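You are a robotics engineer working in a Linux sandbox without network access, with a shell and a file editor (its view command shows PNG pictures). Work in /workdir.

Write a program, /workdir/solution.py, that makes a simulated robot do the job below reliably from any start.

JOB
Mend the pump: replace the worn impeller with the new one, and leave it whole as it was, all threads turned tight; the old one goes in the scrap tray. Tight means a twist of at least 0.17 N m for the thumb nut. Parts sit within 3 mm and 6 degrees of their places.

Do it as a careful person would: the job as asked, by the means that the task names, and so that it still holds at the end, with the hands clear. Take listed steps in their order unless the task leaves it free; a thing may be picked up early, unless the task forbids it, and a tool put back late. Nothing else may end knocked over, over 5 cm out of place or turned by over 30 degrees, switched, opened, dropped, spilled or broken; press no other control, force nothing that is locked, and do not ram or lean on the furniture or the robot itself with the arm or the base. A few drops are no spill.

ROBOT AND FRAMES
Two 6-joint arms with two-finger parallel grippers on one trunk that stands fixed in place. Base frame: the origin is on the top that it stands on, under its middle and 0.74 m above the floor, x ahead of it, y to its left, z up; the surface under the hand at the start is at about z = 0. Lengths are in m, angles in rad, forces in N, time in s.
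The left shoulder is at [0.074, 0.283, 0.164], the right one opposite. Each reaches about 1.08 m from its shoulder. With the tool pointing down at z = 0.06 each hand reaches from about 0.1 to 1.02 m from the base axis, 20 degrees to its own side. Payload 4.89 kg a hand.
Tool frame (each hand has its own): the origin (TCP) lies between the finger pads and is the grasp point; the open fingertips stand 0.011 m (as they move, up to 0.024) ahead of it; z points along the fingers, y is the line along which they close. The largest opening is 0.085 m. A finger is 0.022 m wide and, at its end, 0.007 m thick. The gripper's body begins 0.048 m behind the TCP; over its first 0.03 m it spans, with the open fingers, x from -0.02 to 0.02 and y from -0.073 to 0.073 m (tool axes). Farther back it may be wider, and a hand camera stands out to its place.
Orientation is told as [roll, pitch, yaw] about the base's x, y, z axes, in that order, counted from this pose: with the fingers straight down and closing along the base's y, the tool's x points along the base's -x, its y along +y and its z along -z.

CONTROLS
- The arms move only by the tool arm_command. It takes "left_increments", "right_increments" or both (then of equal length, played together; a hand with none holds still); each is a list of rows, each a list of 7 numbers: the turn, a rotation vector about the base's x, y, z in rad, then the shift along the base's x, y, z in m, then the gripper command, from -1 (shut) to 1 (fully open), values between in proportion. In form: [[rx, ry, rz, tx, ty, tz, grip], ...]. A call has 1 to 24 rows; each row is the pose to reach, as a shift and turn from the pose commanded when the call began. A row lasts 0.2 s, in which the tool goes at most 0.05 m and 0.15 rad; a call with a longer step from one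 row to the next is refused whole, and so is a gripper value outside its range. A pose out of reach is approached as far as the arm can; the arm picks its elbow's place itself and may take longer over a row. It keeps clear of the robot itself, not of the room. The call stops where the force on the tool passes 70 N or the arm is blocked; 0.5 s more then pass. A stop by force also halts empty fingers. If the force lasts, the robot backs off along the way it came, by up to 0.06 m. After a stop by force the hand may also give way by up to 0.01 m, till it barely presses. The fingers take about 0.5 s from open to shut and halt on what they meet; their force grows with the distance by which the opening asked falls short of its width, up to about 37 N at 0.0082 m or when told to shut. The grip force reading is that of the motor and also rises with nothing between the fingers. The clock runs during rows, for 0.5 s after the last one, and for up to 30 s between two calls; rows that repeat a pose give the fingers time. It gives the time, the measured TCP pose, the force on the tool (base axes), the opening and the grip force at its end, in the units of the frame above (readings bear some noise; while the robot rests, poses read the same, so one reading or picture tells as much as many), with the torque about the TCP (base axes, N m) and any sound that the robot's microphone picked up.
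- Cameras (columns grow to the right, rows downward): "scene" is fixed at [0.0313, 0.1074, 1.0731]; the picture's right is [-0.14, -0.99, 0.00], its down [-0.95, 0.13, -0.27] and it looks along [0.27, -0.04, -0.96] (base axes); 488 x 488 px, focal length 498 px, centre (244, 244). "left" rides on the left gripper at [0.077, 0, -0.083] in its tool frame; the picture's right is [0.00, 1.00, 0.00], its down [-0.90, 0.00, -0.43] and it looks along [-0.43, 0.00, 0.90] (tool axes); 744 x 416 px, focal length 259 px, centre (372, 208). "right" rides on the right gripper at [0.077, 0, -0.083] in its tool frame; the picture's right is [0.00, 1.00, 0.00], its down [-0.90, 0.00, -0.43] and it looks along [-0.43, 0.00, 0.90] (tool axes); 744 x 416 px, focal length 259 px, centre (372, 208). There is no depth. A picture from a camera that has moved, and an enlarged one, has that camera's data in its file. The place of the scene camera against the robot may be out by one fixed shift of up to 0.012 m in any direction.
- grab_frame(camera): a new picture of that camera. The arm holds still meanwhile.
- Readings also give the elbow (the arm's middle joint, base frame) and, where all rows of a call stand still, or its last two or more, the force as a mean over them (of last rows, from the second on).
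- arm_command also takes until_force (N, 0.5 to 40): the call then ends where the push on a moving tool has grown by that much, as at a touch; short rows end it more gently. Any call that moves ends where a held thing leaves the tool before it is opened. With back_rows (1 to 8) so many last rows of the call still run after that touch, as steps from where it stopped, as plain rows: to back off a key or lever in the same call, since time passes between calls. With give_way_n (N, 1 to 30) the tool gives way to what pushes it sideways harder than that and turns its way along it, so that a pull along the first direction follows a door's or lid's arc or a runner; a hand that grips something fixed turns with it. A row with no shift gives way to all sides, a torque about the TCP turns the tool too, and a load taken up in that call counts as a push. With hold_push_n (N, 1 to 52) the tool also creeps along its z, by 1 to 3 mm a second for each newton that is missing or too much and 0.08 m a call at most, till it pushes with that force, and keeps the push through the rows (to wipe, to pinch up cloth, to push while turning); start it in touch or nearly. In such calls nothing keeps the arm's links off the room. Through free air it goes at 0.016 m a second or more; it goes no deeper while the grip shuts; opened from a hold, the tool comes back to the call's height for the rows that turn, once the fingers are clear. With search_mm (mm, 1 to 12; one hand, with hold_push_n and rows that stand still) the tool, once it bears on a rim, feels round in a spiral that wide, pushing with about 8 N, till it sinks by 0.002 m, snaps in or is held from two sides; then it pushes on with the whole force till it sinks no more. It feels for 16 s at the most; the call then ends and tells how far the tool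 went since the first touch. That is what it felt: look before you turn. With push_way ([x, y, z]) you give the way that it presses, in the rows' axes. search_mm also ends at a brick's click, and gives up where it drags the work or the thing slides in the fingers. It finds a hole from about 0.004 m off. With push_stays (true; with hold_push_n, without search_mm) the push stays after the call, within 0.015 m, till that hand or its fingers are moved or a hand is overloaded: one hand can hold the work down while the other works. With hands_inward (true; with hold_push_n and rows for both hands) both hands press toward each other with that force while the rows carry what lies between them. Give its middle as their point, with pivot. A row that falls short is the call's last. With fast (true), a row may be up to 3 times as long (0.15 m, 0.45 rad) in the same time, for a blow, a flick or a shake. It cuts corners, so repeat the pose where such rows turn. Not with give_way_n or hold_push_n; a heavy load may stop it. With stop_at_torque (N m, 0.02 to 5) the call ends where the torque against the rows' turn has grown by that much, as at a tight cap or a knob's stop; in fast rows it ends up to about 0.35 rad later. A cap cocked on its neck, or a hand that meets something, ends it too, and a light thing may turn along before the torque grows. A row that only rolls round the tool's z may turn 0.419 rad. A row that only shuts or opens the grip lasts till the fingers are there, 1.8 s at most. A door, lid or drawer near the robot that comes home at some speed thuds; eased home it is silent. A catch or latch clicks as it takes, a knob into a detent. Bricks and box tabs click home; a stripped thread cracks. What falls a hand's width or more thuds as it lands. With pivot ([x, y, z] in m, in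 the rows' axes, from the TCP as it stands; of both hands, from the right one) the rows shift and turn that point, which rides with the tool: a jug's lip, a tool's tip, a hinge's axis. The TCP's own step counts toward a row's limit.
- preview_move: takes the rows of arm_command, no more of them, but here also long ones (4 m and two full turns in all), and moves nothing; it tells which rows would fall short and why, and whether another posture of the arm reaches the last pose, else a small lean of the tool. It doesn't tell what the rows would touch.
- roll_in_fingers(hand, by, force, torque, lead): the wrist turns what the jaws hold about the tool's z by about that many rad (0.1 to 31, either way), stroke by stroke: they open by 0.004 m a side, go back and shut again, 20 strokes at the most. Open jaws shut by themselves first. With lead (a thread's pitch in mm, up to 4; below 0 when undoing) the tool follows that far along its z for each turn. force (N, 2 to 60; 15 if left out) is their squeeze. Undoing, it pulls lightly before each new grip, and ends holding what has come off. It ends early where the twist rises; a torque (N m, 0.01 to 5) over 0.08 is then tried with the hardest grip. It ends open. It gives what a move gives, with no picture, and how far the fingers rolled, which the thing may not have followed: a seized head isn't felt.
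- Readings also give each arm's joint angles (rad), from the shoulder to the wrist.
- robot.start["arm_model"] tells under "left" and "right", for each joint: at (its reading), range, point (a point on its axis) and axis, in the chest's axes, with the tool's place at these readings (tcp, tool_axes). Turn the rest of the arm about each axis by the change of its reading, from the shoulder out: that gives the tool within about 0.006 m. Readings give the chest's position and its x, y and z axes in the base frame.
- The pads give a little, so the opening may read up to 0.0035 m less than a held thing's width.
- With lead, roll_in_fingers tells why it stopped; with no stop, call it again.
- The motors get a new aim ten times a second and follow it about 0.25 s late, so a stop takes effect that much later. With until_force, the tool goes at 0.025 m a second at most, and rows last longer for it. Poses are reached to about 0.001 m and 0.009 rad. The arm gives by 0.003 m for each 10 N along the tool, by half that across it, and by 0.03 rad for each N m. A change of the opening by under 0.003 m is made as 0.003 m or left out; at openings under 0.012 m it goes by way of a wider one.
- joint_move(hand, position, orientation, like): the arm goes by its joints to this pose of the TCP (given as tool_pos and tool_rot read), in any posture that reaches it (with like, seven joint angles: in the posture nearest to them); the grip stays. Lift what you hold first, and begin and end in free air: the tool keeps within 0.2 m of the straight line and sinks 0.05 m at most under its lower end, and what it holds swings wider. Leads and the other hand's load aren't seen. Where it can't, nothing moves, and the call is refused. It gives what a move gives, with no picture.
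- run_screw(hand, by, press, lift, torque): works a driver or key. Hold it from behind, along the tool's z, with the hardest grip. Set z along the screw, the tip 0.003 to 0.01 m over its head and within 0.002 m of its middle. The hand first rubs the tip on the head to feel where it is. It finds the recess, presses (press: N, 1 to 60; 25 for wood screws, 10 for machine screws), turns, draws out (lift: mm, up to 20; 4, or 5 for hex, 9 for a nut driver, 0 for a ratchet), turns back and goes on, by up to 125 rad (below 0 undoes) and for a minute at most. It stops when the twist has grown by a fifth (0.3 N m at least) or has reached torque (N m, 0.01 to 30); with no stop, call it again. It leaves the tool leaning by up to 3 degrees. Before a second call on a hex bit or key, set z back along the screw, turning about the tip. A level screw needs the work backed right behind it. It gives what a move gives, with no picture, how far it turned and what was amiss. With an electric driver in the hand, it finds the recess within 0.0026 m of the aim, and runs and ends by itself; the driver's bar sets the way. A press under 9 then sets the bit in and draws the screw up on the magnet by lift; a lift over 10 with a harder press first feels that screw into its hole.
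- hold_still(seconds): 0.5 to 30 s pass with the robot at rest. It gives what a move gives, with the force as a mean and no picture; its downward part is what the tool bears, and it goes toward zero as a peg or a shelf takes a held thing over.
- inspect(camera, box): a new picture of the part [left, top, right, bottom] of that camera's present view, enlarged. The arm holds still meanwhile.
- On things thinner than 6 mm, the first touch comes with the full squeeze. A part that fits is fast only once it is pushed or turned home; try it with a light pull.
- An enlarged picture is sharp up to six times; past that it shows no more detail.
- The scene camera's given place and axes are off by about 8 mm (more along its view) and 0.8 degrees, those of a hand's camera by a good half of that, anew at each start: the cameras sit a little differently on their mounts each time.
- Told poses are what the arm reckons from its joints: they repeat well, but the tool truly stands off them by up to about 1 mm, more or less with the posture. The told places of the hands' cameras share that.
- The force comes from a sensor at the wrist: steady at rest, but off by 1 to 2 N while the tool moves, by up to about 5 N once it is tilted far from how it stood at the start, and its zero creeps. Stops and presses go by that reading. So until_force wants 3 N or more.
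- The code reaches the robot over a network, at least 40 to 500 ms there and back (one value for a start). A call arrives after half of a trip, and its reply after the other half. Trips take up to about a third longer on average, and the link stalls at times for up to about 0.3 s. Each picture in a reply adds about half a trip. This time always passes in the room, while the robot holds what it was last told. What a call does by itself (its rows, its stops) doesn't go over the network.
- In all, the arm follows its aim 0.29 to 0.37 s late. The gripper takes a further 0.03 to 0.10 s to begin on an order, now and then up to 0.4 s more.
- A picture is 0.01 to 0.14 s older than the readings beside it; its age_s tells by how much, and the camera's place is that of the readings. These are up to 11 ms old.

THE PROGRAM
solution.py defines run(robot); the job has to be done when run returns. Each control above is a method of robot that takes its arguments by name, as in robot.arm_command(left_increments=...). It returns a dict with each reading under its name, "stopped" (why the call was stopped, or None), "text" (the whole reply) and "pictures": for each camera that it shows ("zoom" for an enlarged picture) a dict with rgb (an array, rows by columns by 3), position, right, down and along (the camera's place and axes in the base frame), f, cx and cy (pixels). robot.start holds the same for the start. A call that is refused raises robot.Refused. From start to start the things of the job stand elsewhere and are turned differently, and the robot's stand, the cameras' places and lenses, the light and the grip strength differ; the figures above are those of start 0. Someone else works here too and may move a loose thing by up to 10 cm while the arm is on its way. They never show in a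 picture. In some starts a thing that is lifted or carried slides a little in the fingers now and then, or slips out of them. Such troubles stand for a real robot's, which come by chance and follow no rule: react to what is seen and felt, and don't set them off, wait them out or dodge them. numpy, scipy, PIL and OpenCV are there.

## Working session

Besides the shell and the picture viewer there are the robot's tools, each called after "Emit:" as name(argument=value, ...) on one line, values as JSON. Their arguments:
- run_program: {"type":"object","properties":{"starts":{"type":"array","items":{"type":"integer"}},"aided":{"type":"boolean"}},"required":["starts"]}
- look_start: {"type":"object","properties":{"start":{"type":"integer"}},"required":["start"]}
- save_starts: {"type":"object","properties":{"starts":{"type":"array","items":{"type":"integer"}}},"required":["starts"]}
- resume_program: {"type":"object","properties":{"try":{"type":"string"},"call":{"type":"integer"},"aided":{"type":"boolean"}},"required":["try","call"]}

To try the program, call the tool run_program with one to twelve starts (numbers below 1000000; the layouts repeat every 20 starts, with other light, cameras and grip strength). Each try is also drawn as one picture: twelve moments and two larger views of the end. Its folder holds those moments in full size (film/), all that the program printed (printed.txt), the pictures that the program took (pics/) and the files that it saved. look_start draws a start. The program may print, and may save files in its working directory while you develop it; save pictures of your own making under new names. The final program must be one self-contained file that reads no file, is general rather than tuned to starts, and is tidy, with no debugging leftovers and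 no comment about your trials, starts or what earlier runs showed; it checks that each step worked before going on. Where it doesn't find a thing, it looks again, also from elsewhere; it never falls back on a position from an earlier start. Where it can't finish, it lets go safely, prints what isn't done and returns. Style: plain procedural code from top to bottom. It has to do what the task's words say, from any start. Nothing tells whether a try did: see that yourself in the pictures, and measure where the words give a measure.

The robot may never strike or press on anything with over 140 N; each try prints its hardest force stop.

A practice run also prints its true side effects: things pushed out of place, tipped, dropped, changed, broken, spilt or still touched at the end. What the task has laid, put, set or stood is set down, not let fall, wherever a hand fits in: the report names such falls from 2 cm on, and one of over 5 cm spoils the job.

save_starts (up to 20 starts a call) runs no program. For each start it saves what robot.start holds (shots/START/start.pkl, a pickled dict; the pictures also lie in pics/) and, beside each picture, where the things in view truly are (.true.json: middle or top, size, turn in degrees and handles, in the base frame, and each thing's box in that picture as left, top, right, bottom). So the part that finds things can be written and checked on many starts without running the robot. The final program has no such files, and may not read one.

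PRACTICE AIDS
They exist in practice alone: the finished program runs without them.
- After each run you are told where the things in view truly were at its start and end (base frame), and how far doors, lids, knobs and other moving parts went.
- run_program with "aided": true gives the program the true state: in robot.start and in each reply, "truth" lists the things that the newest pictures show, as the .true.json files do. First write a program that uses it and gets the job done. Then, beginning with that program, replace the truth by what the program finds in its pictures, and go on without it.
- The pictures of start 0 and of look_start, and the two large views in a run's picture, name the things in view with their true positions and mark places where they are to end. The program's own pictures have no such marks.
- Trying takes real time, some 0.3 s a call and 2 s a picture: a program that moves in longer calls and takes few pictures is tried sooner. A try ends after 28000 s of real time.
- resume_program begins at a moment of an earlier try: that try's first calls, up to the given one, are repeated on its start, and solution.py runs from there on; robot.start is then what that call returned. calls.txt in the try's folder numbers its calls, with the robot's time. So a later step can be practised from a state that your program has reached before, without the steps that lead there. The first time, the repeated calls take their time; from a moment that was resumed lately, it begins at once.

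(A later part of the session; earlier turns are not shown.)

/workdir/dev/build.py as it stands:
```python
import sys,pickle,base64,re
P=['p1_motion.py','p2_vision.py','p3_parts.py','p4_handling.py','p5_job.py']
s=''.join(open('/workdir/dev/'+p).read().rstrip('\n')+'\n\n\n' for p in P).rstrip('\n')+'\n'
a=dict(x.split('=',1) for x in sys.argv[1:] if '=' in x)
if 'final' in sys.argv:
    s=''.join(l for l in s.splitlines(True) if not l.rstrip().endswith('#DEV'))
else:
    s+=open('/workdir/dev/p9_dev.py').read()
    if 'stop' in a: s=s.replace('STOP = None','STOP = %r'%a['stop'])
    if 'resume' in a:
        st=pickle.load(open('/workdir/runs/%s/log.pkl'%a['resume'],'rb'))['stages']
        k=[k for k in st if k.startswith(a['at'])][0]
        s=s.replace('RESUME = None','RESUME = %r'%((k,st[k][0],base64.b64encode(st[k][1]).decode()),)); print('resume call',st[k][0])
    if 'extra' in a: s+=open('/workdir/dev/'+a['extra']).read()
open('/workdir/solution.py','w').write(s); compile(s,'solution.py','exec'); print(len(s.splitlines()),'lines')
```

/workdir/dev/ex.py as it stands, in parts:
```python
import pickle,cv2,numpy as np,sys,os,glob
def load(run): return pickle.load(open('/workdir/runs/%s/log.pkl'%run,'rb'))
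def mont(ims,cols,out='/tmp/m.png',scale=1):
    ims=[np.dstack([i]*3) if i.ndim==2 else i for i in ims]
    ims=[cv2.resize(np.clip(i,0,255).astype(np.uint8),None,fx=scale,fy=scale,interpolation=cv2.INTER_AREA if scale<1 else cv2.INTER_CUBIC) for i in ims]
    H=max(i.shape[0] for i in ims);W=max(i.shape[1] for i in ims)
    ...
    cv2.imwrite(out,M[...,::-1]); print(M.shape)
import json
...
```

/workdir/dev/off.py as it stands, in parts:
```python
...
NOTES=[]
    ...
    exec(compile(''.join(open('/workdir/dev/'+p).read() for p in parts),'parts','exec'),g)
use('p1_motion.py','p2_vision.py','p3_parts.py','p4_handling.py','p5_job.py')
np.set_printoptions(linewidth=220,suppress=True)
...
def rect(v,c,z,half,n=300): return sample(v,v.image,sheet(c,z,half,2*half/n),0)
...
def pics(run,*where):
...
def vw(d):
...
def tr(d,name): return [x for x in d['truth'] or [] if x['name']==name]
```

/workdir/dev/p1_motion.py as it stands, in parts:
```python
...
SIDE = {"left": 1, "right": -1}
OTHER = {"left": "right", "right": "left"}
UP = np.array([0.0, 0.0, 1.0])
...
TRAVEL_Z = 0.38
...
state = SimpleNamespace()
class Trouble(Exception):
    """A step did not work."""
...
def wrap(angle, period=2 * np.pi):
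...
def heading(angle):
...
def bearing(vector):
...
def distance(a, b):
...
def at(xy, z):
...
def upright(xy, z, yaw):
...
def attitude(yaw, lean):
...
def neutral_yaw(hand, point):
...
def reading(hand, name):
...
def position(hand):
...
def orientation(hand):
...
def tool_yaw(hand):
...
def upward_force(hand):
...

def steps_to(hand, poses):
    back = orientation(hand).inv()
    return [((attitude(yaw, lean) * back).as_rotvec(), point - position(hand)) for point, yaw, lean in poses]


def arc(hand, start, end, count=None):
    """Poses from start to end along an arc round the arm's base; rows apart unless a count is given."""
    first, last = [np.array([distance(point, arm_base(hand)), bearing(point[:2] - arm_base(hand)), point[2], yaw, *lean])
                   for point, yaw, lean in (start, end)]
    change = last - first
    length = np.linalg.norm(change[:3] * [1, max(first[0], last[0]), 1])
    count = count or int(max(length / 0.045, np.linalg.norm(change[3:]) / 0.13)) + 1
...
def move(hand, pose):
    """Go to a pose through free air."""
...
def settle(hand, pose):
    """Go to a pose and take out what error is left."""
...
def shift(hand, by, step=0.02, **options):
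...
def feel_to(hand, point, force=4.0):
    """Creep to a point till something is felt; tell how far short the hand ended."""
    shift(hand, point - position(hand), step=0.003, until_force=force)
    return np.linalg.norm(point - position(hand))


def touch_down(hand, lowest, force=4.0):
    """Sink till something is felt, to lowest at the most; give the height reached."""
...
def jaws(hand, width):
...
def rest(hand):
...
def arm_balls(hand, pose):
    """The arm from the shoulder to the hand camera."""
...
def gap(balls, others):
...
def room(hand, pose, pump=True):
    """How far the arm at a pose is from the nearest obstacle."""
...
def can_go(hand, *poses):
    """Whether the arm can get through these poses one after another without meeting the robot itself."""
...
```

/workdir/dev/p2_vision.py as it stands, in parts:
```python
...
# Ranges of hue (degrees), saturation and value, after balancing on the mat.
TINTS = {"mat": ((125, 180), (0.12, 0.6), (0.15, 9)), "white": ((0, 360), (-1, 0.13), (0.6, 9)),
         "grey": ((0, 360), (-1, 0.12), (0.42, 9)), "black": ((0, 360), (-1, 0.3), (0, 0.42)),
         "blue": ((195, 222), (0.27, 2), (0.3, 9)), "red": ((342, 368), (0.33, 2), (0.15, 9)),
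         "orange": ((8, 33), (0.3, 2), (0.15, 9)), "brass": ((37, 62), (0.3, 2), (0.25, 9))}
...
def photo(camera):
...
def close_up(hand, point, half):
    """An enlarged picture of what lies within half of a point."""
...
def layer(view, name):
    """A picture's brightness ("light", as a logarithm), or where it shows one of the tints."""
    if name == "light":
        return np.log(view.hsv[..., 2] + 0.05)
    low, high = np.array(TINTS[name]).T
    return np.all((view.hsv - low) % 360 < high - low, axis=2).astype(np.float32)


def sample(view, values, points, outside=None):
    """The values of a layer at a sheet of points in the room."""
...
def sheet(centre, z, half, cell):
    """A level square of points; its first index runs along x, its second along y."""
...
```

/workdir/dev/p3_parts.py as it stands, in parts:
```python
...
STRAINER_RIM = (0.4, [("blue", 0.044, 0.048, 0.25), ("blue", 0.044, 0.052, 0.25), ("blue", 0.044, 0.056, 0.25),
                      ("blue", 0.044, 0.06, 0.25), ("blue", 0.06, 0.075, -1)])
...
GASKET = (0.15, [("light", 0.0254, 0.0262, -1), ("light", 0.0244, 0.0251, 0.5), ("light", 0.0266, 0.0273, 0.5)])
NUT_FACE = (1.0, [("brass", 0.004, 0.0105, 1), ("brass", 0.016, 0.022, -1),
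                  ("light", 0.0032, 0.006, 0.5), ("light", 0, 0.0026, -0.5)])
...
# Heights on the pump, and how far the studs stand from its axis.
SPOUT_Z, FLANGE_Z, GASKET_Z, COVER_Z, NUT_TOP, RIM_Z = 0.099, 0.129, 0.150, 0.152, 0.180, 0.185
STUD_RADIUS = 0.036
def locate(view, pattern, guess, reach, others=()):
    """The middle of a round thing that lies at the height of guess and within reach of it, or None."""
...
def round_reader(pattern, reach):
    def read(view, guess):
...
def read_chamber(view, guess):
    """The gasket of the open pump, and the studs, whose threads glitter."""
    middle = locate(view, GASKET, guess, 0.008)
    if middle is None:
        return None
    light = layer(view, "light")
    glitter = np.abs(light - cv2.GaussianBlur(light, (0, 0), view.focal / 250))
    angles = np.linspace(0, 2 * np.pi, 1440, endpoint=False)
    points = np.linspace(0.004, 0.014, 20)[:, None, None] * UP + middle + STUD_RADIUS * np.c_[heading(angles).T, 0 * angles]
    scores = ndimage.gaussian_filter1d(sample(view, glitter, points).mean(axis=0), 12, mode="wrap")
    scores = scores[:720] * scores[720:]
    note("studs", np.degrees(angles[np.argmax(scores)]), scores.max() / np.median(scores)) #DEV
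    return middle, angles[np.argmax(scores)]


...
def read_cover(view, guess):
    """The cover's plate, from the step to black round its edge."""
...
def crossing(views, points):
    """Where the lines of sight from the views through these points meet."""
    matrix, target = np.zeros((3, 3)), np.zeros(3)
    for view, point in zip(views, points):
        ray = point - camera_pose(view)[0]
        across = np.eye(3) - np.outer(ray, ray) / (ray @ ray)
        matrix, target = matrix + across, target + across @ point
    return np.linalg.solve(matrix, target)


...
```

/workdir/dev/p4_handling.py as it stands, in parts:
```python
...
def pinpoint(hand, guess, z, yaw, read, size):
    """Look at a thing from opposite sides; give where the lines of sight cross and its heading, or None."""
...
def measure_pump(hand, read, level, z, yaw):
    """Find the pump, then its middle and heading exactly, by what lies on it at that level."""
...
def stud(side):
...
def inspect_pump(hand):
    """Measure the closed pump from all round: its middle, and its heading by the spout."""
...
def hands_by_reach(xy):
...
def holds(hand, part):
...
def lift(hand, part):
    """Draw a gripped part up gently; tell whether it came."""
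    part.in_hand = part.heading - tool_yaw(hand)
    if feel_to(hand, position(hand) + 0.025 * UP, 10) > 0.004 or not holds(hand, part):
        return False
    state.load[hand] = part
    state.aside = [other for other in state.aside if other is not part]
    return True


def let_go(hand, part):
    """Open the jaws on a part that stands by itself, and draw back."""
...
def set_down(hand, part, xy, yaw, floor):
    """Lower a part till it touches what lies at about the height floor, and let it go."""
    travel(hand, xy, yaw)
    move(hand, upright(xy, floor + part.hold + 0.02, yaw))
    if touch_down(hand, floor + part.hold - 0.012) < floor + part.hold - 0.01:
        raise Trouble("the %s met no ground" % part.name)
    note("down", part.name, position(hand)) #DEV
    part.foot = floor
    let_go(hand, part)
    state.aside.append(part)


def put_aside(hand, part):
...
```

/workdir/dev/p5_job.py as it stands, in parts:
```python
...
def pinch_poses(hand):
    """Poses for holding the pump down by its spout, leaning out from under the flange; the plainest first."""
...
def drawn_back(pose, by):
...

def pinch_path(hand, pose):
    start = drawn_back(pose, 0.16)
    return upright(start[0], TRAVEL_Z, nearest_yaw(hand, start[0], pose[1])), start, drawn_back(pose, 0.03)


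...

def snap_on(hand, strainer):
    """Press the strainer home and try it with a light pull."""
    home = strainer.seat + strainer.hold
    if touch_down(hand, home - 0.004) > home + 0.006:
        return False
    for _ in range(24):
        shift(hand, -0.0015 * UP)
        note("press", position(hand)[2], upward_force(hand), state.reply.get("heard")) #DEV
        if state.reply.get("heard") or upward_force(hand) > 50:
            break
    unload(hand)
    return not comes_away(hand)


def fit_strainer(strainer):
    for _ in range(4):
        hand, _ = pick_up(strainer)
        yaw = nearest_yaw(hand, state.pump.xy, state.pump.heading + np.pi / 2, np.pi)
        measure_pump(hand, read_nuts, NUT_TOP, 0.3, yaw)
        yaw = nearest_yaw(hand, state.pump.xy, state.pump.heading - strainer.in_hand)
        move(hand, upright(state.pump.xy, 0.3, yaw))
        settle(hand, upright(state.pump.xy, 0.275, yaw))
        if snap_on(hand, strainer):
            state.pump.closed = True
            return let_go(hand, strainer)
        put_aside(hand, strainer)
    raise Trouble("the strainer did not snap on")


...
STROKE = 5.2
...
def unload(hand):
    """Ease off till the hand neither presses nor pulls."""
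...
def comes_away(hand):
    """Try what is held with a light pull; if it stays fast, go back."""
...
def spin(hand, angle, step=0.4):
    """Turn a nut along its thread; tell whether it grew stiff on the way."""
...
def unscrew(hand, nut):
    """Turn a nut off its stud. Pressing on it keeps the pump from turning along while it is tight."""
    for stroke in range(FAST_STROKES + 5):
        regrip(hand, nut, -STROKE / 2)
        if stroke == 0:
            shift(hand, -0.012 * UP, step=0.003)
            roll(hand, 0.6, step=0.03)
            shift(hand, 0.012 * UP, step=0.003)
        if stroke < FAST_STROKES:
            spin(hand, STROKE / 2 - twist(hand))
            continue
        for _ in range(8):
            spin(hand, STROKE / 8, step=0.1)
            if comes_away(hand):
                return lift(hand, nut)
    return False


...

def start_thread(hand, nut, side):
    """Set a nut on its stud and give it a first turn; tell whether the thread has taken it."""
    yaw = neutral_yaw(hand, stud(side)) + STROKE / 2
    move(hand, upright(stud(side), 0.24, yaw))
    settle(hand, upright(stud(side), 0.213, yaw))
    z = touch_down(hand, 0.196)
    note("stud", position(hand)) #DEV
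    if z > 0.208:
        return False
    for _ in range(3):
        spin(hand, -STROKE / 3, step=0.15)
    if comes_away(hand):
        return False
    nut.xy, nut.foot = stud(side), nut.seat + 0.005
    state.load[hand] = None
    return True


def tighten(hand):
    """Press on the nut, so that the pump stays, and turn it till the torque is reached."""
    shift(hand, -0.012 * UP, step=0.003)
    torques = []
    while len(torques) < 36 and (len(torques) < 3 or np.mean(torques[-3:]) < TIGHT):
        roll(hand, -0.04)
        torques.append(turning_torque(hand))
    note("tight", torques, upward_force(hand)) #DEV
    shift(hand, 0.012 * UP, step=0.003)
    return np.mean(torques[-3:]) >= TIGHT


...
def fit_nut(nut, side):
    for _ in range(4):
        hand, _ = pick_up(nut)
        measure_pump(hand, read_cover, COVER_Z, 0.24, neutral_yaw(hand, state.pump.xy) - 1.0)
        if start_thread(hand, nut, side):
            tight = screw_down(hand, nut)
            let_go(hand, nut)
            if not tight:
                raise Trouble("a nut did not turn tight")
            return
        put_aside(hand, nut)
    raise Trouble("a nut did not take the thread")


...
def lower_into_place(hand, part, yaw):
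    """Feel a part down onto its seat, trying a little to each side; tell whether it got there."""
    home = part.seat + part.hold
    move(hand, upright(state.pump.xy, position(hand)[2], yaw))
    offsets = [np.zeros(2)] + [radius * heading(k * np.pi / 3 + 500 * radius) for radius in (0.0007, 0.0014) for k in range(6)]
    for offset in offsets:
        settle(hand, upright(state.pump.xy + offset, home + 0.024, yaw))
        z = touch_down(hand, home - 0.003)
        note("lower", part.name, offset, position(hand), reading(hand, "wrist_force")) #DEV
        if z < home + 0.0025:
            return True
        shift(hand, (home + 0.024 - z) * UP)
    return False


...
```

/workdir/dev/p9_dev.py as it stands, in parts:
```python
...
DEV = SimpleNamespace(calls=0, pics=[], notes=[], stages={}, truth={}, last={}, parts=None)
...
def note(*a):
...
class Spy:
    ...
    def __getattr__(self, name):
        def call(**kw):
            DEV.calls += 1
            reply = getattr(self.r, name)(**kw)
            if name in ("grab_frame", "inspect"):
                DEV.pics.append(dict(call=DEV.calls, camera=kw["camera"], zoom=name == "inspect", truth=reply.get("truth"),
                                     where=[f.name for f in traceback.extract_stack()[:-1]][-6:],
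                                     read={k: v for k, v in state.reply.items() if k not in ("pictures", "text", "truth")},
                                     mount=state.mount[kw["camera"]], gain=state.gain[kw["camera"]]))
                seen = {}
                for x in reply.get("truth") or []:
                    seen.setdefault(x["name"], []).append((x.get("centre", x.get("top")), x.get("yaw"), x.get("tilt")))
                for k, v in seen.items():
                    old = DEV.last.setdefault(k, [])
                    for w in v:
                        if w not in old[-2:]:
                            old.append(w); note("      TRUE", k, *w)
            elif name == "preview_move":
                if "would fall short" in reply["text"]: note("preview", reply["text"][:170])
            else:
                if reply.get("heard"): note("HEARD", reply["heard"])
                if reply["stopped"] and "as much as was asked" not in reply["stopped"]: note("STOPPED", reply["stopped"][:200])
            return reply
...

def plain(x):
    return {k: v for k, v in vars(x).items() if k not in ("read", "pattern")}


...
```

View /tmp/m.png

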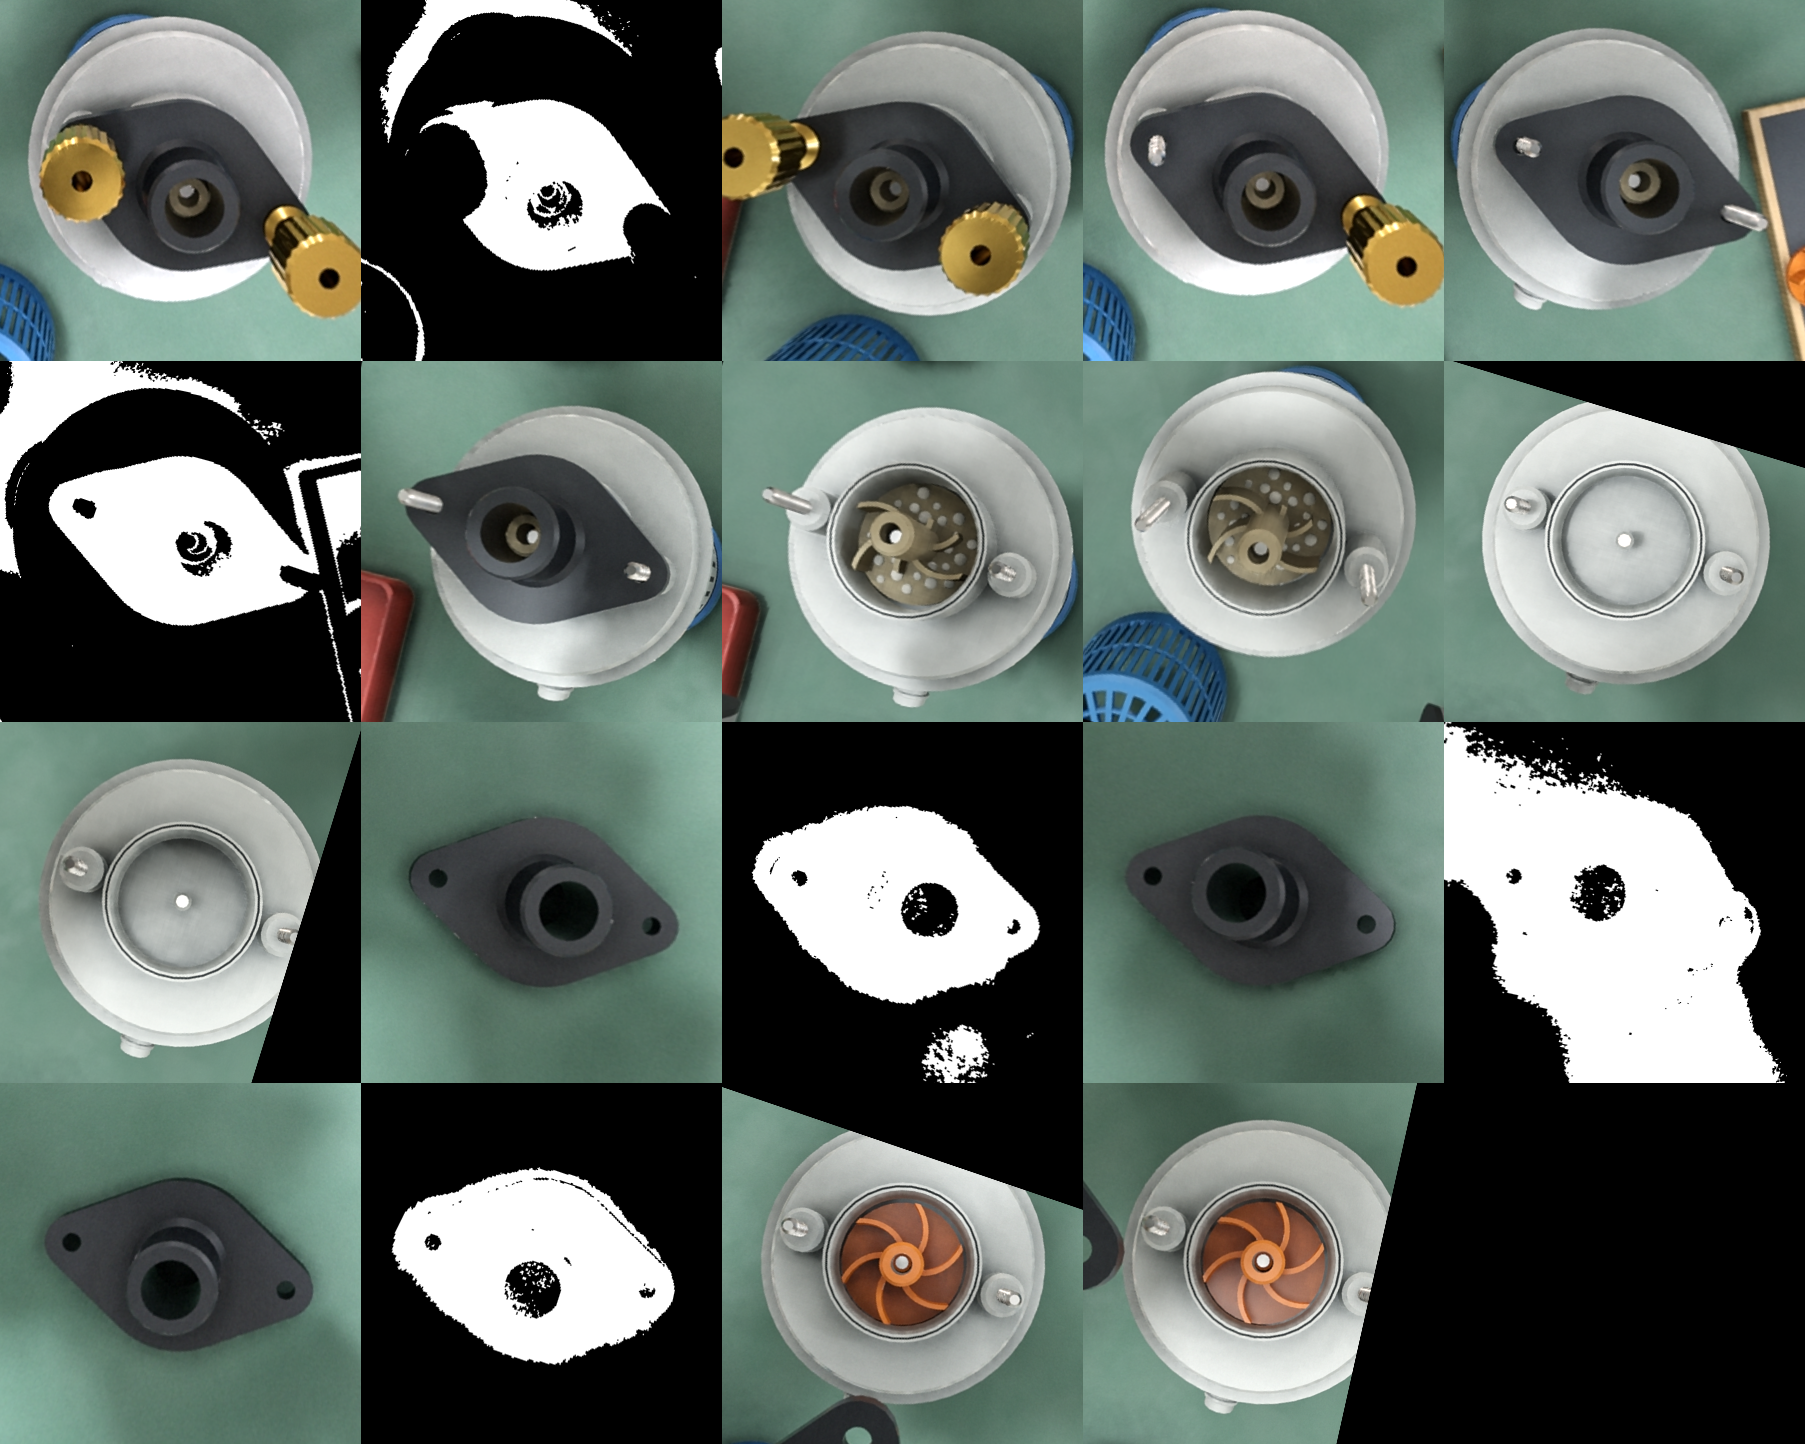

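```bash
cd /workdir/dev; python3 - <<'E'
s=open('p2_vision.py').read()
s=s.replace('''    low, high = np.array(TINTS[name]).T
    return np.all((view.hsv - low) % 360 < high - low, axis=2).astype(np.float32)
''','''    low, high = np.array(TINTS[name]).T
    inside = np.all((view.hsv - low) % 360 < high - low, axis=2).astype(np.float32)
    return inside * (1 - layer(view, "mat")) if name == "black" else inside
''').replace('"mat": ((125, 180), (0.12, 0.6), (0.15, 9))','"mat": ((125, 180), (0.12, 0.6), (0.08, 9))')
open('p2_vision.py','w').write(s)
E
cat > t13.py <<'E'
from off import *
P=pics('019_start0','pinpoint')
STUD=(0.4,[("black",0,0.002,-1),("black",0.0035,0.0065,1)])
POST=(0.0,[("light",0.0052,0.0066,1),("light",0.0074,0.0088,-1)])
ims=[]
for d in P:
    c=d['call']
    if c in (189,193,197,358,362,366,522,526,653,657,662):
        v=vw(d); g=np.array({653:(.561,-.18,.002),657:(.561,-.18,.002),662:(.561,-.18,.002)}.get(c,(.2065,.064,.152)))
        read_cover(v,g); print(c,NOTES[-1],[(x['centre'],x['yaw']%180) for x in tr(d,'pump cover')])
        if c in (522,526):
            S=[locate(v,STUD,at(g[:2]+s*0.036*heading(np.radians(72)),0.16),0.004) for s in (1,-1)]; print(NOTES[-2:],np.degrees(bearing(S[0]-S[1])) if all(s is not None for s in S) else None)
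        if c>600: ims+=[rect(v,g,g[2],0.06,360),sample(v,layer(v,'black'),sheet(g,g[2],.06,.12/360),0)*255]
    elif c in (558,563) or 625<c<640 or c>680:
        v=vw(d); g=np.array((.2065,.064,.150)); m,a=read_chamber(v,g)
        S=[locate(v,POST,at(m[:2]+s*0.036*heading(np.radians(72)),0.150),0.003) for s in (1,-1)]
        print(c,'glit %.1f'%np.degrees(a),'post',[ '%.3f r%.1f a%.1f'%(n[2],1000*distance(n[3],m),np.degrees(bearing(n[3]-m))%180) for n in NOTES[-2:]],'%.1f'%np.degrees(bearing(NOTES[-2][3]-NOTES[-1][3])))
mont(ims,6)
E
python3 t13.py
```

```text
189 ('cover', np.float32(0.50476015), array([0.20798598, 0.06478014, 0.152     ]), np.float64(67.50050369802008)) [([0.208, 0.065, 0.159], 68.0)]
193 ('cover', np.float32(0.49037975), array([0.20799808, 0.06386715, 0.152     ]), np.float64(70.62704446084781)) [([0.208, 0.065, 0.159], 68.0)]
197 ('cover', np.float32(0.44092643), array([0.20755289, 0.06479552, 0.152     ]), np.float64(69.43420998878479)) [([0.208, 0.065, 0.159], 68.0)]
358 ('cover', np.float32(0.6025621), array([0.20582611, 0.06237661, 0.152     ]), np.float64(70.81232618962328)) [([0.206, 0.063, 0.159], 71.0)]
362 ('cover', np.float32(0.523108), array([0.20551793, 0.0615217 , 0.152     ]), np.float64(72.58705106073938)) [([0.206, 0.063, 0.159], 71.0)]
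366 ('cover', np.float32(0.53350675), array([0.20491823, 0.06309735, 0.152     ]), np.float64(70.50100207887026)) [([0.206, 0.063, 0.159], 71.0)]
522 ('cover', np.float32(0.6819306), array([0.20617312, 0.06413555, 0.152     ]), np.float64(71.74968351406189)) [([0.206, 0.064, 0.159], 72.0)]
[('locate', (0.4, [('black', 0, 0.002, -1), ('black', 0.0035, 0.0065, 1)]), np.float64(0.8146656061453541), array([0.21542461, 0.09383803, 0.16      ])), ('locate', (0.4, [('black', 0, 0.002, -1), ('black', 0.0035, 0.0065, 1)]), np.float64(0.9727783799171448), array([0.19457539, 0.02996197, 0.16      ]))] 71.92325688922332
526 ('cover', np.float32(0.5839486), array([0.20578955, 0.06275536, 0.152     ]), np.float64(71.9014251360934)) [([0.206, 0.064, 0.159], 72.0)]
[('locate', (0.4, [('black', 0, 0.002, -1), ('black', 0.0035, 0.0065, 1)]), np.float64(0.9695794575382024), array([0.21762461, 0.09963803, 0.16      ])), ('locate', (0.4, [('black', 0, 0.002, -1), ('black', 0.0035, 0.0065, 1)]), np.float64(0.8381183354449604), array([0.19577539, 0.03456197, 0.16      ]))] 71.44057605631197
558 glit 71.0 post ['0.303 r36.3 a71.5', '0.181 r35.4 a71.7'] 71.6
563 glit 74.8 post ['0.234 r35.8 a74.2', '0.120 r35.6 a69.1'] 71.6
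626 glit 71.0 post ['0.188 r35.8 a71.9', '0.190 r35.5 a71.4'] 71.6
630 glit 70.8 post ['0.157 r35.7 a72.5', '0.276 r35.6 a71.1'] 71.8
634 glit 73.0 post ['0.236 r35.7 a72.2', '0.266 r35.4 a71.7'] 72.0
653 ('cover', np.float32(0.7166863), array([ 0.56083381, -0.17918243,  0.002     ]), np.float64(77.37871254849132)) [([0.561, -0.18, 0.009], 77.0)]
657 ('cover', np.float32(0.70258415), array([ 0.56037001, -0.18120081,  0.002     ]), np.float64(77.1653106407627)) [([0.561, -0.18, 0.009], 77.0)]
662 ('cover', np.float32(0.7091721), array([ 0.56170086, -0.18040854,  0.002     ]), np.float64(77.3984415020826)) [([0.561, -0.18, 0.009], 77.0)]
681 glit 72.0 post ['0.235 r35.4 a71.7', '0.297 r35.2 a71.9'] 71.8
685 glit 71.8 post ['0.128 r35.6 a72.1', '0.233 r35.4 a71.0'] 71.5
688 glit 72.8 post ['0.194 r35.6 a71.8', '0.248 r35.0 a71.8'] 71.8
695 glit 72.8 post ['0.237 r35.4 a71.7', '0.310 r35.2 a71.9'] 71.8
699 glit 71.5 post ['0.177 r35.4 a71.7', '0.298 r35.4 a71.7'] 71.7
707 glit 72.0 post ['0.233 r35.6 a72.1', '0.338 r35.1 a71.5'] 71.8
711 glit 71.5 post ['0.118 r35.5 a72.4', '0.246 r35.4 a71.0'] 71.7
714 glit 73.8 post ['0.207 r35.6 a71.8', '0.260 r35.2 a71.9'] 71.9
(361, 2166, 3)
```

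View /tmp/m.png

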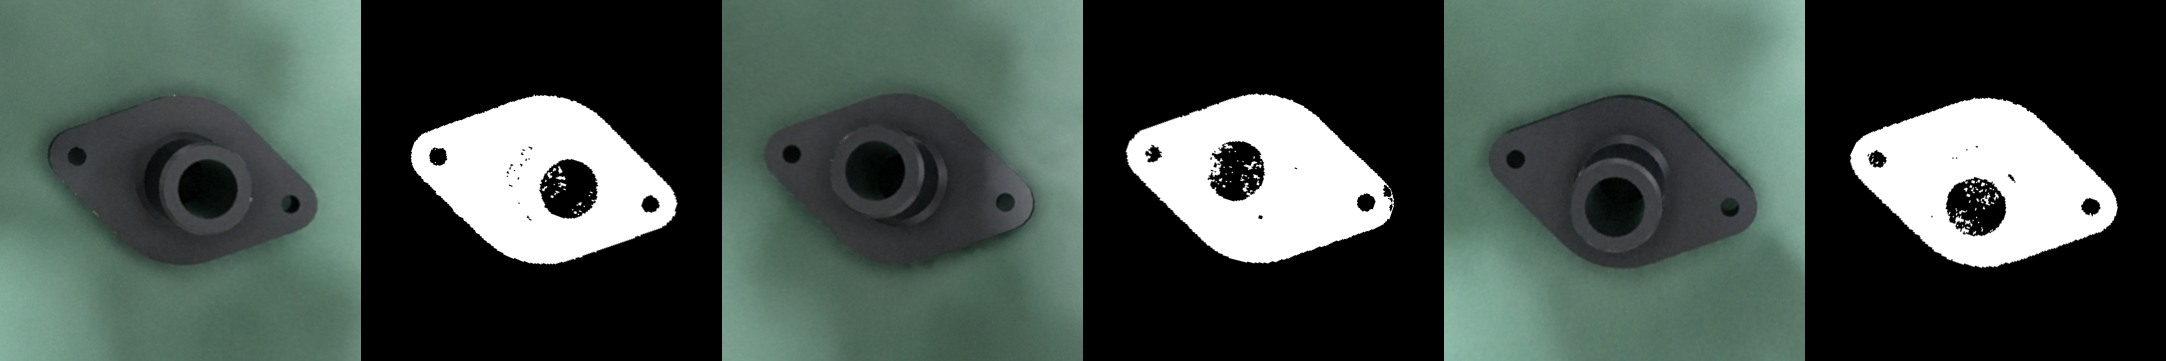

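```bash
cd /workdir/dev; cat > ed.py <<'E'
def sub(f,*pairs):
    s=open('/workdir/dev/'+f).read()
    for a,b in zip(pairs[::2],pairs[1::2]):
        assert s.count(a)==1,(s.count(a),a)
        s=s.replace(a,b)
    open('/workdir/dev/'+f,'w').write(s)
def between(f,a,b,new):
    s=open('/workdir/dev/'+f).read(); assert s.count(a)==1,(s.count(a),a); i=s.index(a); j=s.index(b,i+1) if b else len(s)
    open('/workdir/dev/'+f,'w').write(s[:i]+new+s[j:])
E
python3 - <<'E'
from ed import *
between('p1_motion.py','def steps_to','def arc','''def steps_to(hand, poses):
    steps = []
    for point, yaw, lean in poses:
        turn = (attitude(yaw, lean) * orientation(hand).inv()).as_rotvec()
        if abs(yaw - tool_yaw(hand) - turn[2]) > np.pi:
            turn *= 1 - 2 * np.pi / np.linalg.norm(turn)
        steps.append((turn, point - position(hand)))
    return steps


''')
sub('p1_motion.py','''    shift(hand, point - position(hand), step=0.003, until_force=force)
    return np.linalg.norm(point - position(hand))
''','''    way = point - position(hand)
    shift(hand, way, step=0.003, until_force=force)
    return (point - position(hand)) @ way / np.linalg.norm(way)
''')
sub('p3_parts.py','''    note("studs", np.degrees(angles[np.argmax(scores)]), scores.max() / np.median(scores)) #DEV
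    return middle, angles[np.argmax(scores)]
''','''    arm = STUD_RADIUS * at(heading(angles[np.argmax(scores[:720] * scores[720:])]), 0.0)
    first, second = locate(view, POST, middle + arm, 0.004), locate(view, POST, middle - arm, 0.004)
    if first is None or second is None or distance((first + second) / 2, middle) > 0.002:
        return None
    return middle, bearing(first - second)
''','''    scores = scores[:720] * scores[720:]
''','',
'''"""The gasket of the open pump, and the studs, whose threads glitter."""''','''"""The gasket of the open pump, and the posts under the studs, which are found by their glittering threads."""''',
'''NUT_FACE = (1.0''','''POST = (0.05, [("light", 0.0052, 0.0066, 1), ("light", 0.0074, 0.0088, -1)])
STUD = (0.55, [("black", 0, 0.002, -0.5), ("black", 0, 0.0028, -0.5), ("black", 0.003, 0.0055, 1)])
NUT_FACE = (1.0''',
'''    """Where the lines of sight from the views through these points meet."""
    matrix, target = np.zeros((3, 3)), np.zeros(3)
''','''    """Where the lines of sight from the views through these points meet; upright lines keep the points' height."""
    matrix, target = 0.02 * np.diag(UP), 0.02 * UP * points[0]
''',
'''SPOUT_Z, FLANGE_Z, GASKET_Z, COVER_Z, NUT_TOP, RIM_Z = 0.099, 0.129, 0.150, 0.152, 0.180, 0.185''','''SPOUT_Z, FLANGE_Z, GASKET_Z, COVER_Z, STUD_Z, NUT_TOP, RIM_Z = 0.099, 0.129, 0.150, 0.152, 0.16, 0.180, 0.185''')
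between('p5_job.py','def pinch_path','def snap_on','''def pinch_path(pose):
    start = drawn_back(pose, 0.16)
    return [(at(start[0], TRAVEL_Z), *start[1:]), start, drawn_back(pose, 0.03)]


def pull_pose(hand, strainer):
    """Over the strainer's knob, with the camera on the side away from the spout."""
    neutral = neutral_yaw(hand, state.pump.xy)
    turn = np.clip(wrap(state.pump.heading + np.pi / 2 - neutral), -2.4, 2.4)
    return upright(state.pump.xy, strainer.seat + strainer.hold, neutral + turn)


def ranked_pinches(holder, strainer):
    """The holding hand's poses with a cost for each, the roomiest and plainest first."""
    puller = arm_balls(OTHER[holder], pull_pose(OTHER[holder], strainer))
    strain = abs(wrap(state.pump.heading - np.pi / 2 - neutral_yaw(holder, state.pump.xy)))
    ranked = []
    for rank, pose in enumerate(pinch_poses(holder)):
        space = min(min(room(holder, way, pump=False), gap(arm_balls(holder, way), puller)) for way in pinch_path(pose) + [pose])
        ranked.append((0.001 * rank + 0.003 * strain - min(space, 0.02) + (space < 0), pose))
    return sorted(ranked, key=lambda entry: entry[0])


def pull_off(hand, strainer):
    """Grip the knob and pull harder step by step till the snap lets go."""
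    jaws(hand, 0.0)
    start = position(hand)[2]
    for _ in range(30):
        if not holds(hand, strainer) or upward_force(hand) < -50:
            break
        shift(hand, 0.0015 * UP)
        note("pull", position(hand)[2], upward_force(hand)) #DEV
        if position(hand)[2] > start + 0.004 and upward_force(hand) > -6:
            return lift(hand, strainer)
    return False


def hold_and_pull(hand, strainer):
    """With one hand round the knob, hold the pump down by its spout with the other and pull the strainer off."""
    holder = OTHER[hand]
    for cost, pose in ranked_pinches(holder, strainer):
        if cost < 0.5 and can_go(holder, *pinch_path(pose), pose):
            note("plan", cost, holder, pose) #DEV
            jaws(holder, 0.035)
            for way in pinch_path(pose):
                move(holder, way)
            done = feel_to(holder, pose[0], 5) < 0.006 and 0.009 < jaws(holder, 0.0) < 0.019 and pull_off(hand, strainer)
            jaws(holder, 0.035)
            for way in pinch_path(pose)[::-1]:
                move(holder, way)
            rest(holder)
            return done
    return False


def remove_strainer(strainer):
    looker = hands_by_reach(state.pump.xy)[0]
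    inspect_pump(looker)
    second, first = sorted(SIDE, key=lambda holder: ranked_pinches(holder, strainer)[0][0])
    for attempt, hand in enumerate((first, first, second, first, second)):
        if attempt or hand != looker:
            inspect_pump(hand)
        strainer.heading = state.pump.heading
        pose = pull_pose(hand, strainer)
        jaws(hand, 0.05)
        move(hand, drawn_back(pose, 0.046))
        if locate(photo(hand), STRAINER_RIM, at(state.pump.xy, RIM_Z), 0.004) is None:
            continue
        settle(hand, drawn_back(pose, 0.03))
        if feel_to(hand, pose[0]) < 0.003 and hold_and_pull(hand, strainer):
            state.pump.closed = False
            return put_aside(hand, strainer)
        let_go(hand, strainer)
    raise Trouble("the strainer did not come off")


''')
sub('p5_job.py','''            shift(hand, 0.012 * UP, step=0.003)
        if stroke < FAST''','''            unload(hand)
        if stroke < FAST''','''    shift(hand, 0.012 * UP, step=0.003)
    return np.mean''','''    unload(hand)
    return np.mean''')
between('p5_job.py','def start_thread','def tighten','''def start_thread(hand, nut, side):
    """Set a nut on its stud and give it a first turn; tell whether the thread has taken it."""
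    measure_pump(hand, read_cover, COVER_Z, 0.24, neutral_yaw(hand, state.pump.xy) + 1.5)
    found = pinpoint(hand, at(stud(side), STUD_Z), 0.24, tool_yaw(hand), round_reader(STUD, 0.004), 0.01)
    if found is None:
        return False
    xy = found[0][:2]
    yaw = neutral_yaw(hand, xy) + STROKE / 2
    move(hand, upright(xy, 0.24, yaw))
    peek(hand) #DEV
    settle(hand, upright(xy, 0.213, yaw))
    z = touch_down(hand, 0.196)
    note("stud", position(hand)) #DEV
    if z > 0.208:
        return False
    for _ in range(3):
        spin(hand, -STROKE / 3, step=0.15)
    if comes_away(hand):
        return False
    nut.xy, nut.foot = xy, nut.seat + 0.005
    state.load[hand] = None
    return True


''')
sub('p5_job.py','''        measure_pump(hand, read_cover, COVER_Z, 0.24, neutral_yaw(hand, state.pump.xy) - 1.0)
''','','''    offsets = [np.zeros(2)]''','''    peek(hand) #DEV
    offsets = [np.zeros(2)]''','''        settle(hand, upright(state.pump.xy, 0.275, yaw))
''','''        peek(hand) #DEV
        settle(hand, upright(state.pump.xy, 0.275, yaw))
''')
sub('p4_handling.py','''    state.load[hand] = part
''','''    state.load[hand] = part
    peek(hand) #DEV
''','''    move(hand, upright(xy, floor + part.hold + 0.02, yaw))
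''','''    move(hand, upright(xy, floor + part.hold + 0.02, yaw))
    peek(hand) #DEV
''')
sub('p9_dev.py','''def plain(x):''','''def peek(hand):
    part = state.load[hand]
    close_up(hand, position(hand) + (part.hold - part.face) * orientation(hand).apply(UP), part.size)
    DEV.pics[-1]["part"] = part.name
    names = {"nut": "thumb nut", "cover": "pump cover", "strainer": "pump strainer"}
    T = [x for x in DEV.pics[-1]["truth"] or [] if x["name"] == names.get(part.name, part.name)]
    if T:
        x = min(T, key=lambda x: np.linalg.norm(x["centre"] - position(hand)))
        note("HELD", part.name, np.round(orientation(hand).inv().apply(x["centre"] - position(hand)) * 1000, 1), "tilt", x["tilt"],
             "yaw", round(np.degrees(wrap(np.radians(x["yaw"]) - tool_yaw(hand))), 1), reading(hand, "opening"))


def plain(x):''','''                        if w not in old[-2:]:''','''                        if not any(np.abs(np.subtract(w[0], o[0])).max() < 0.0025 and abs((w[2] or 0) - (o[2] or 0)) < 2 for o in old[-3:]) and w[0][2] < 0.19:''')
E
python3 build.py
```

```text
1417 lines
```

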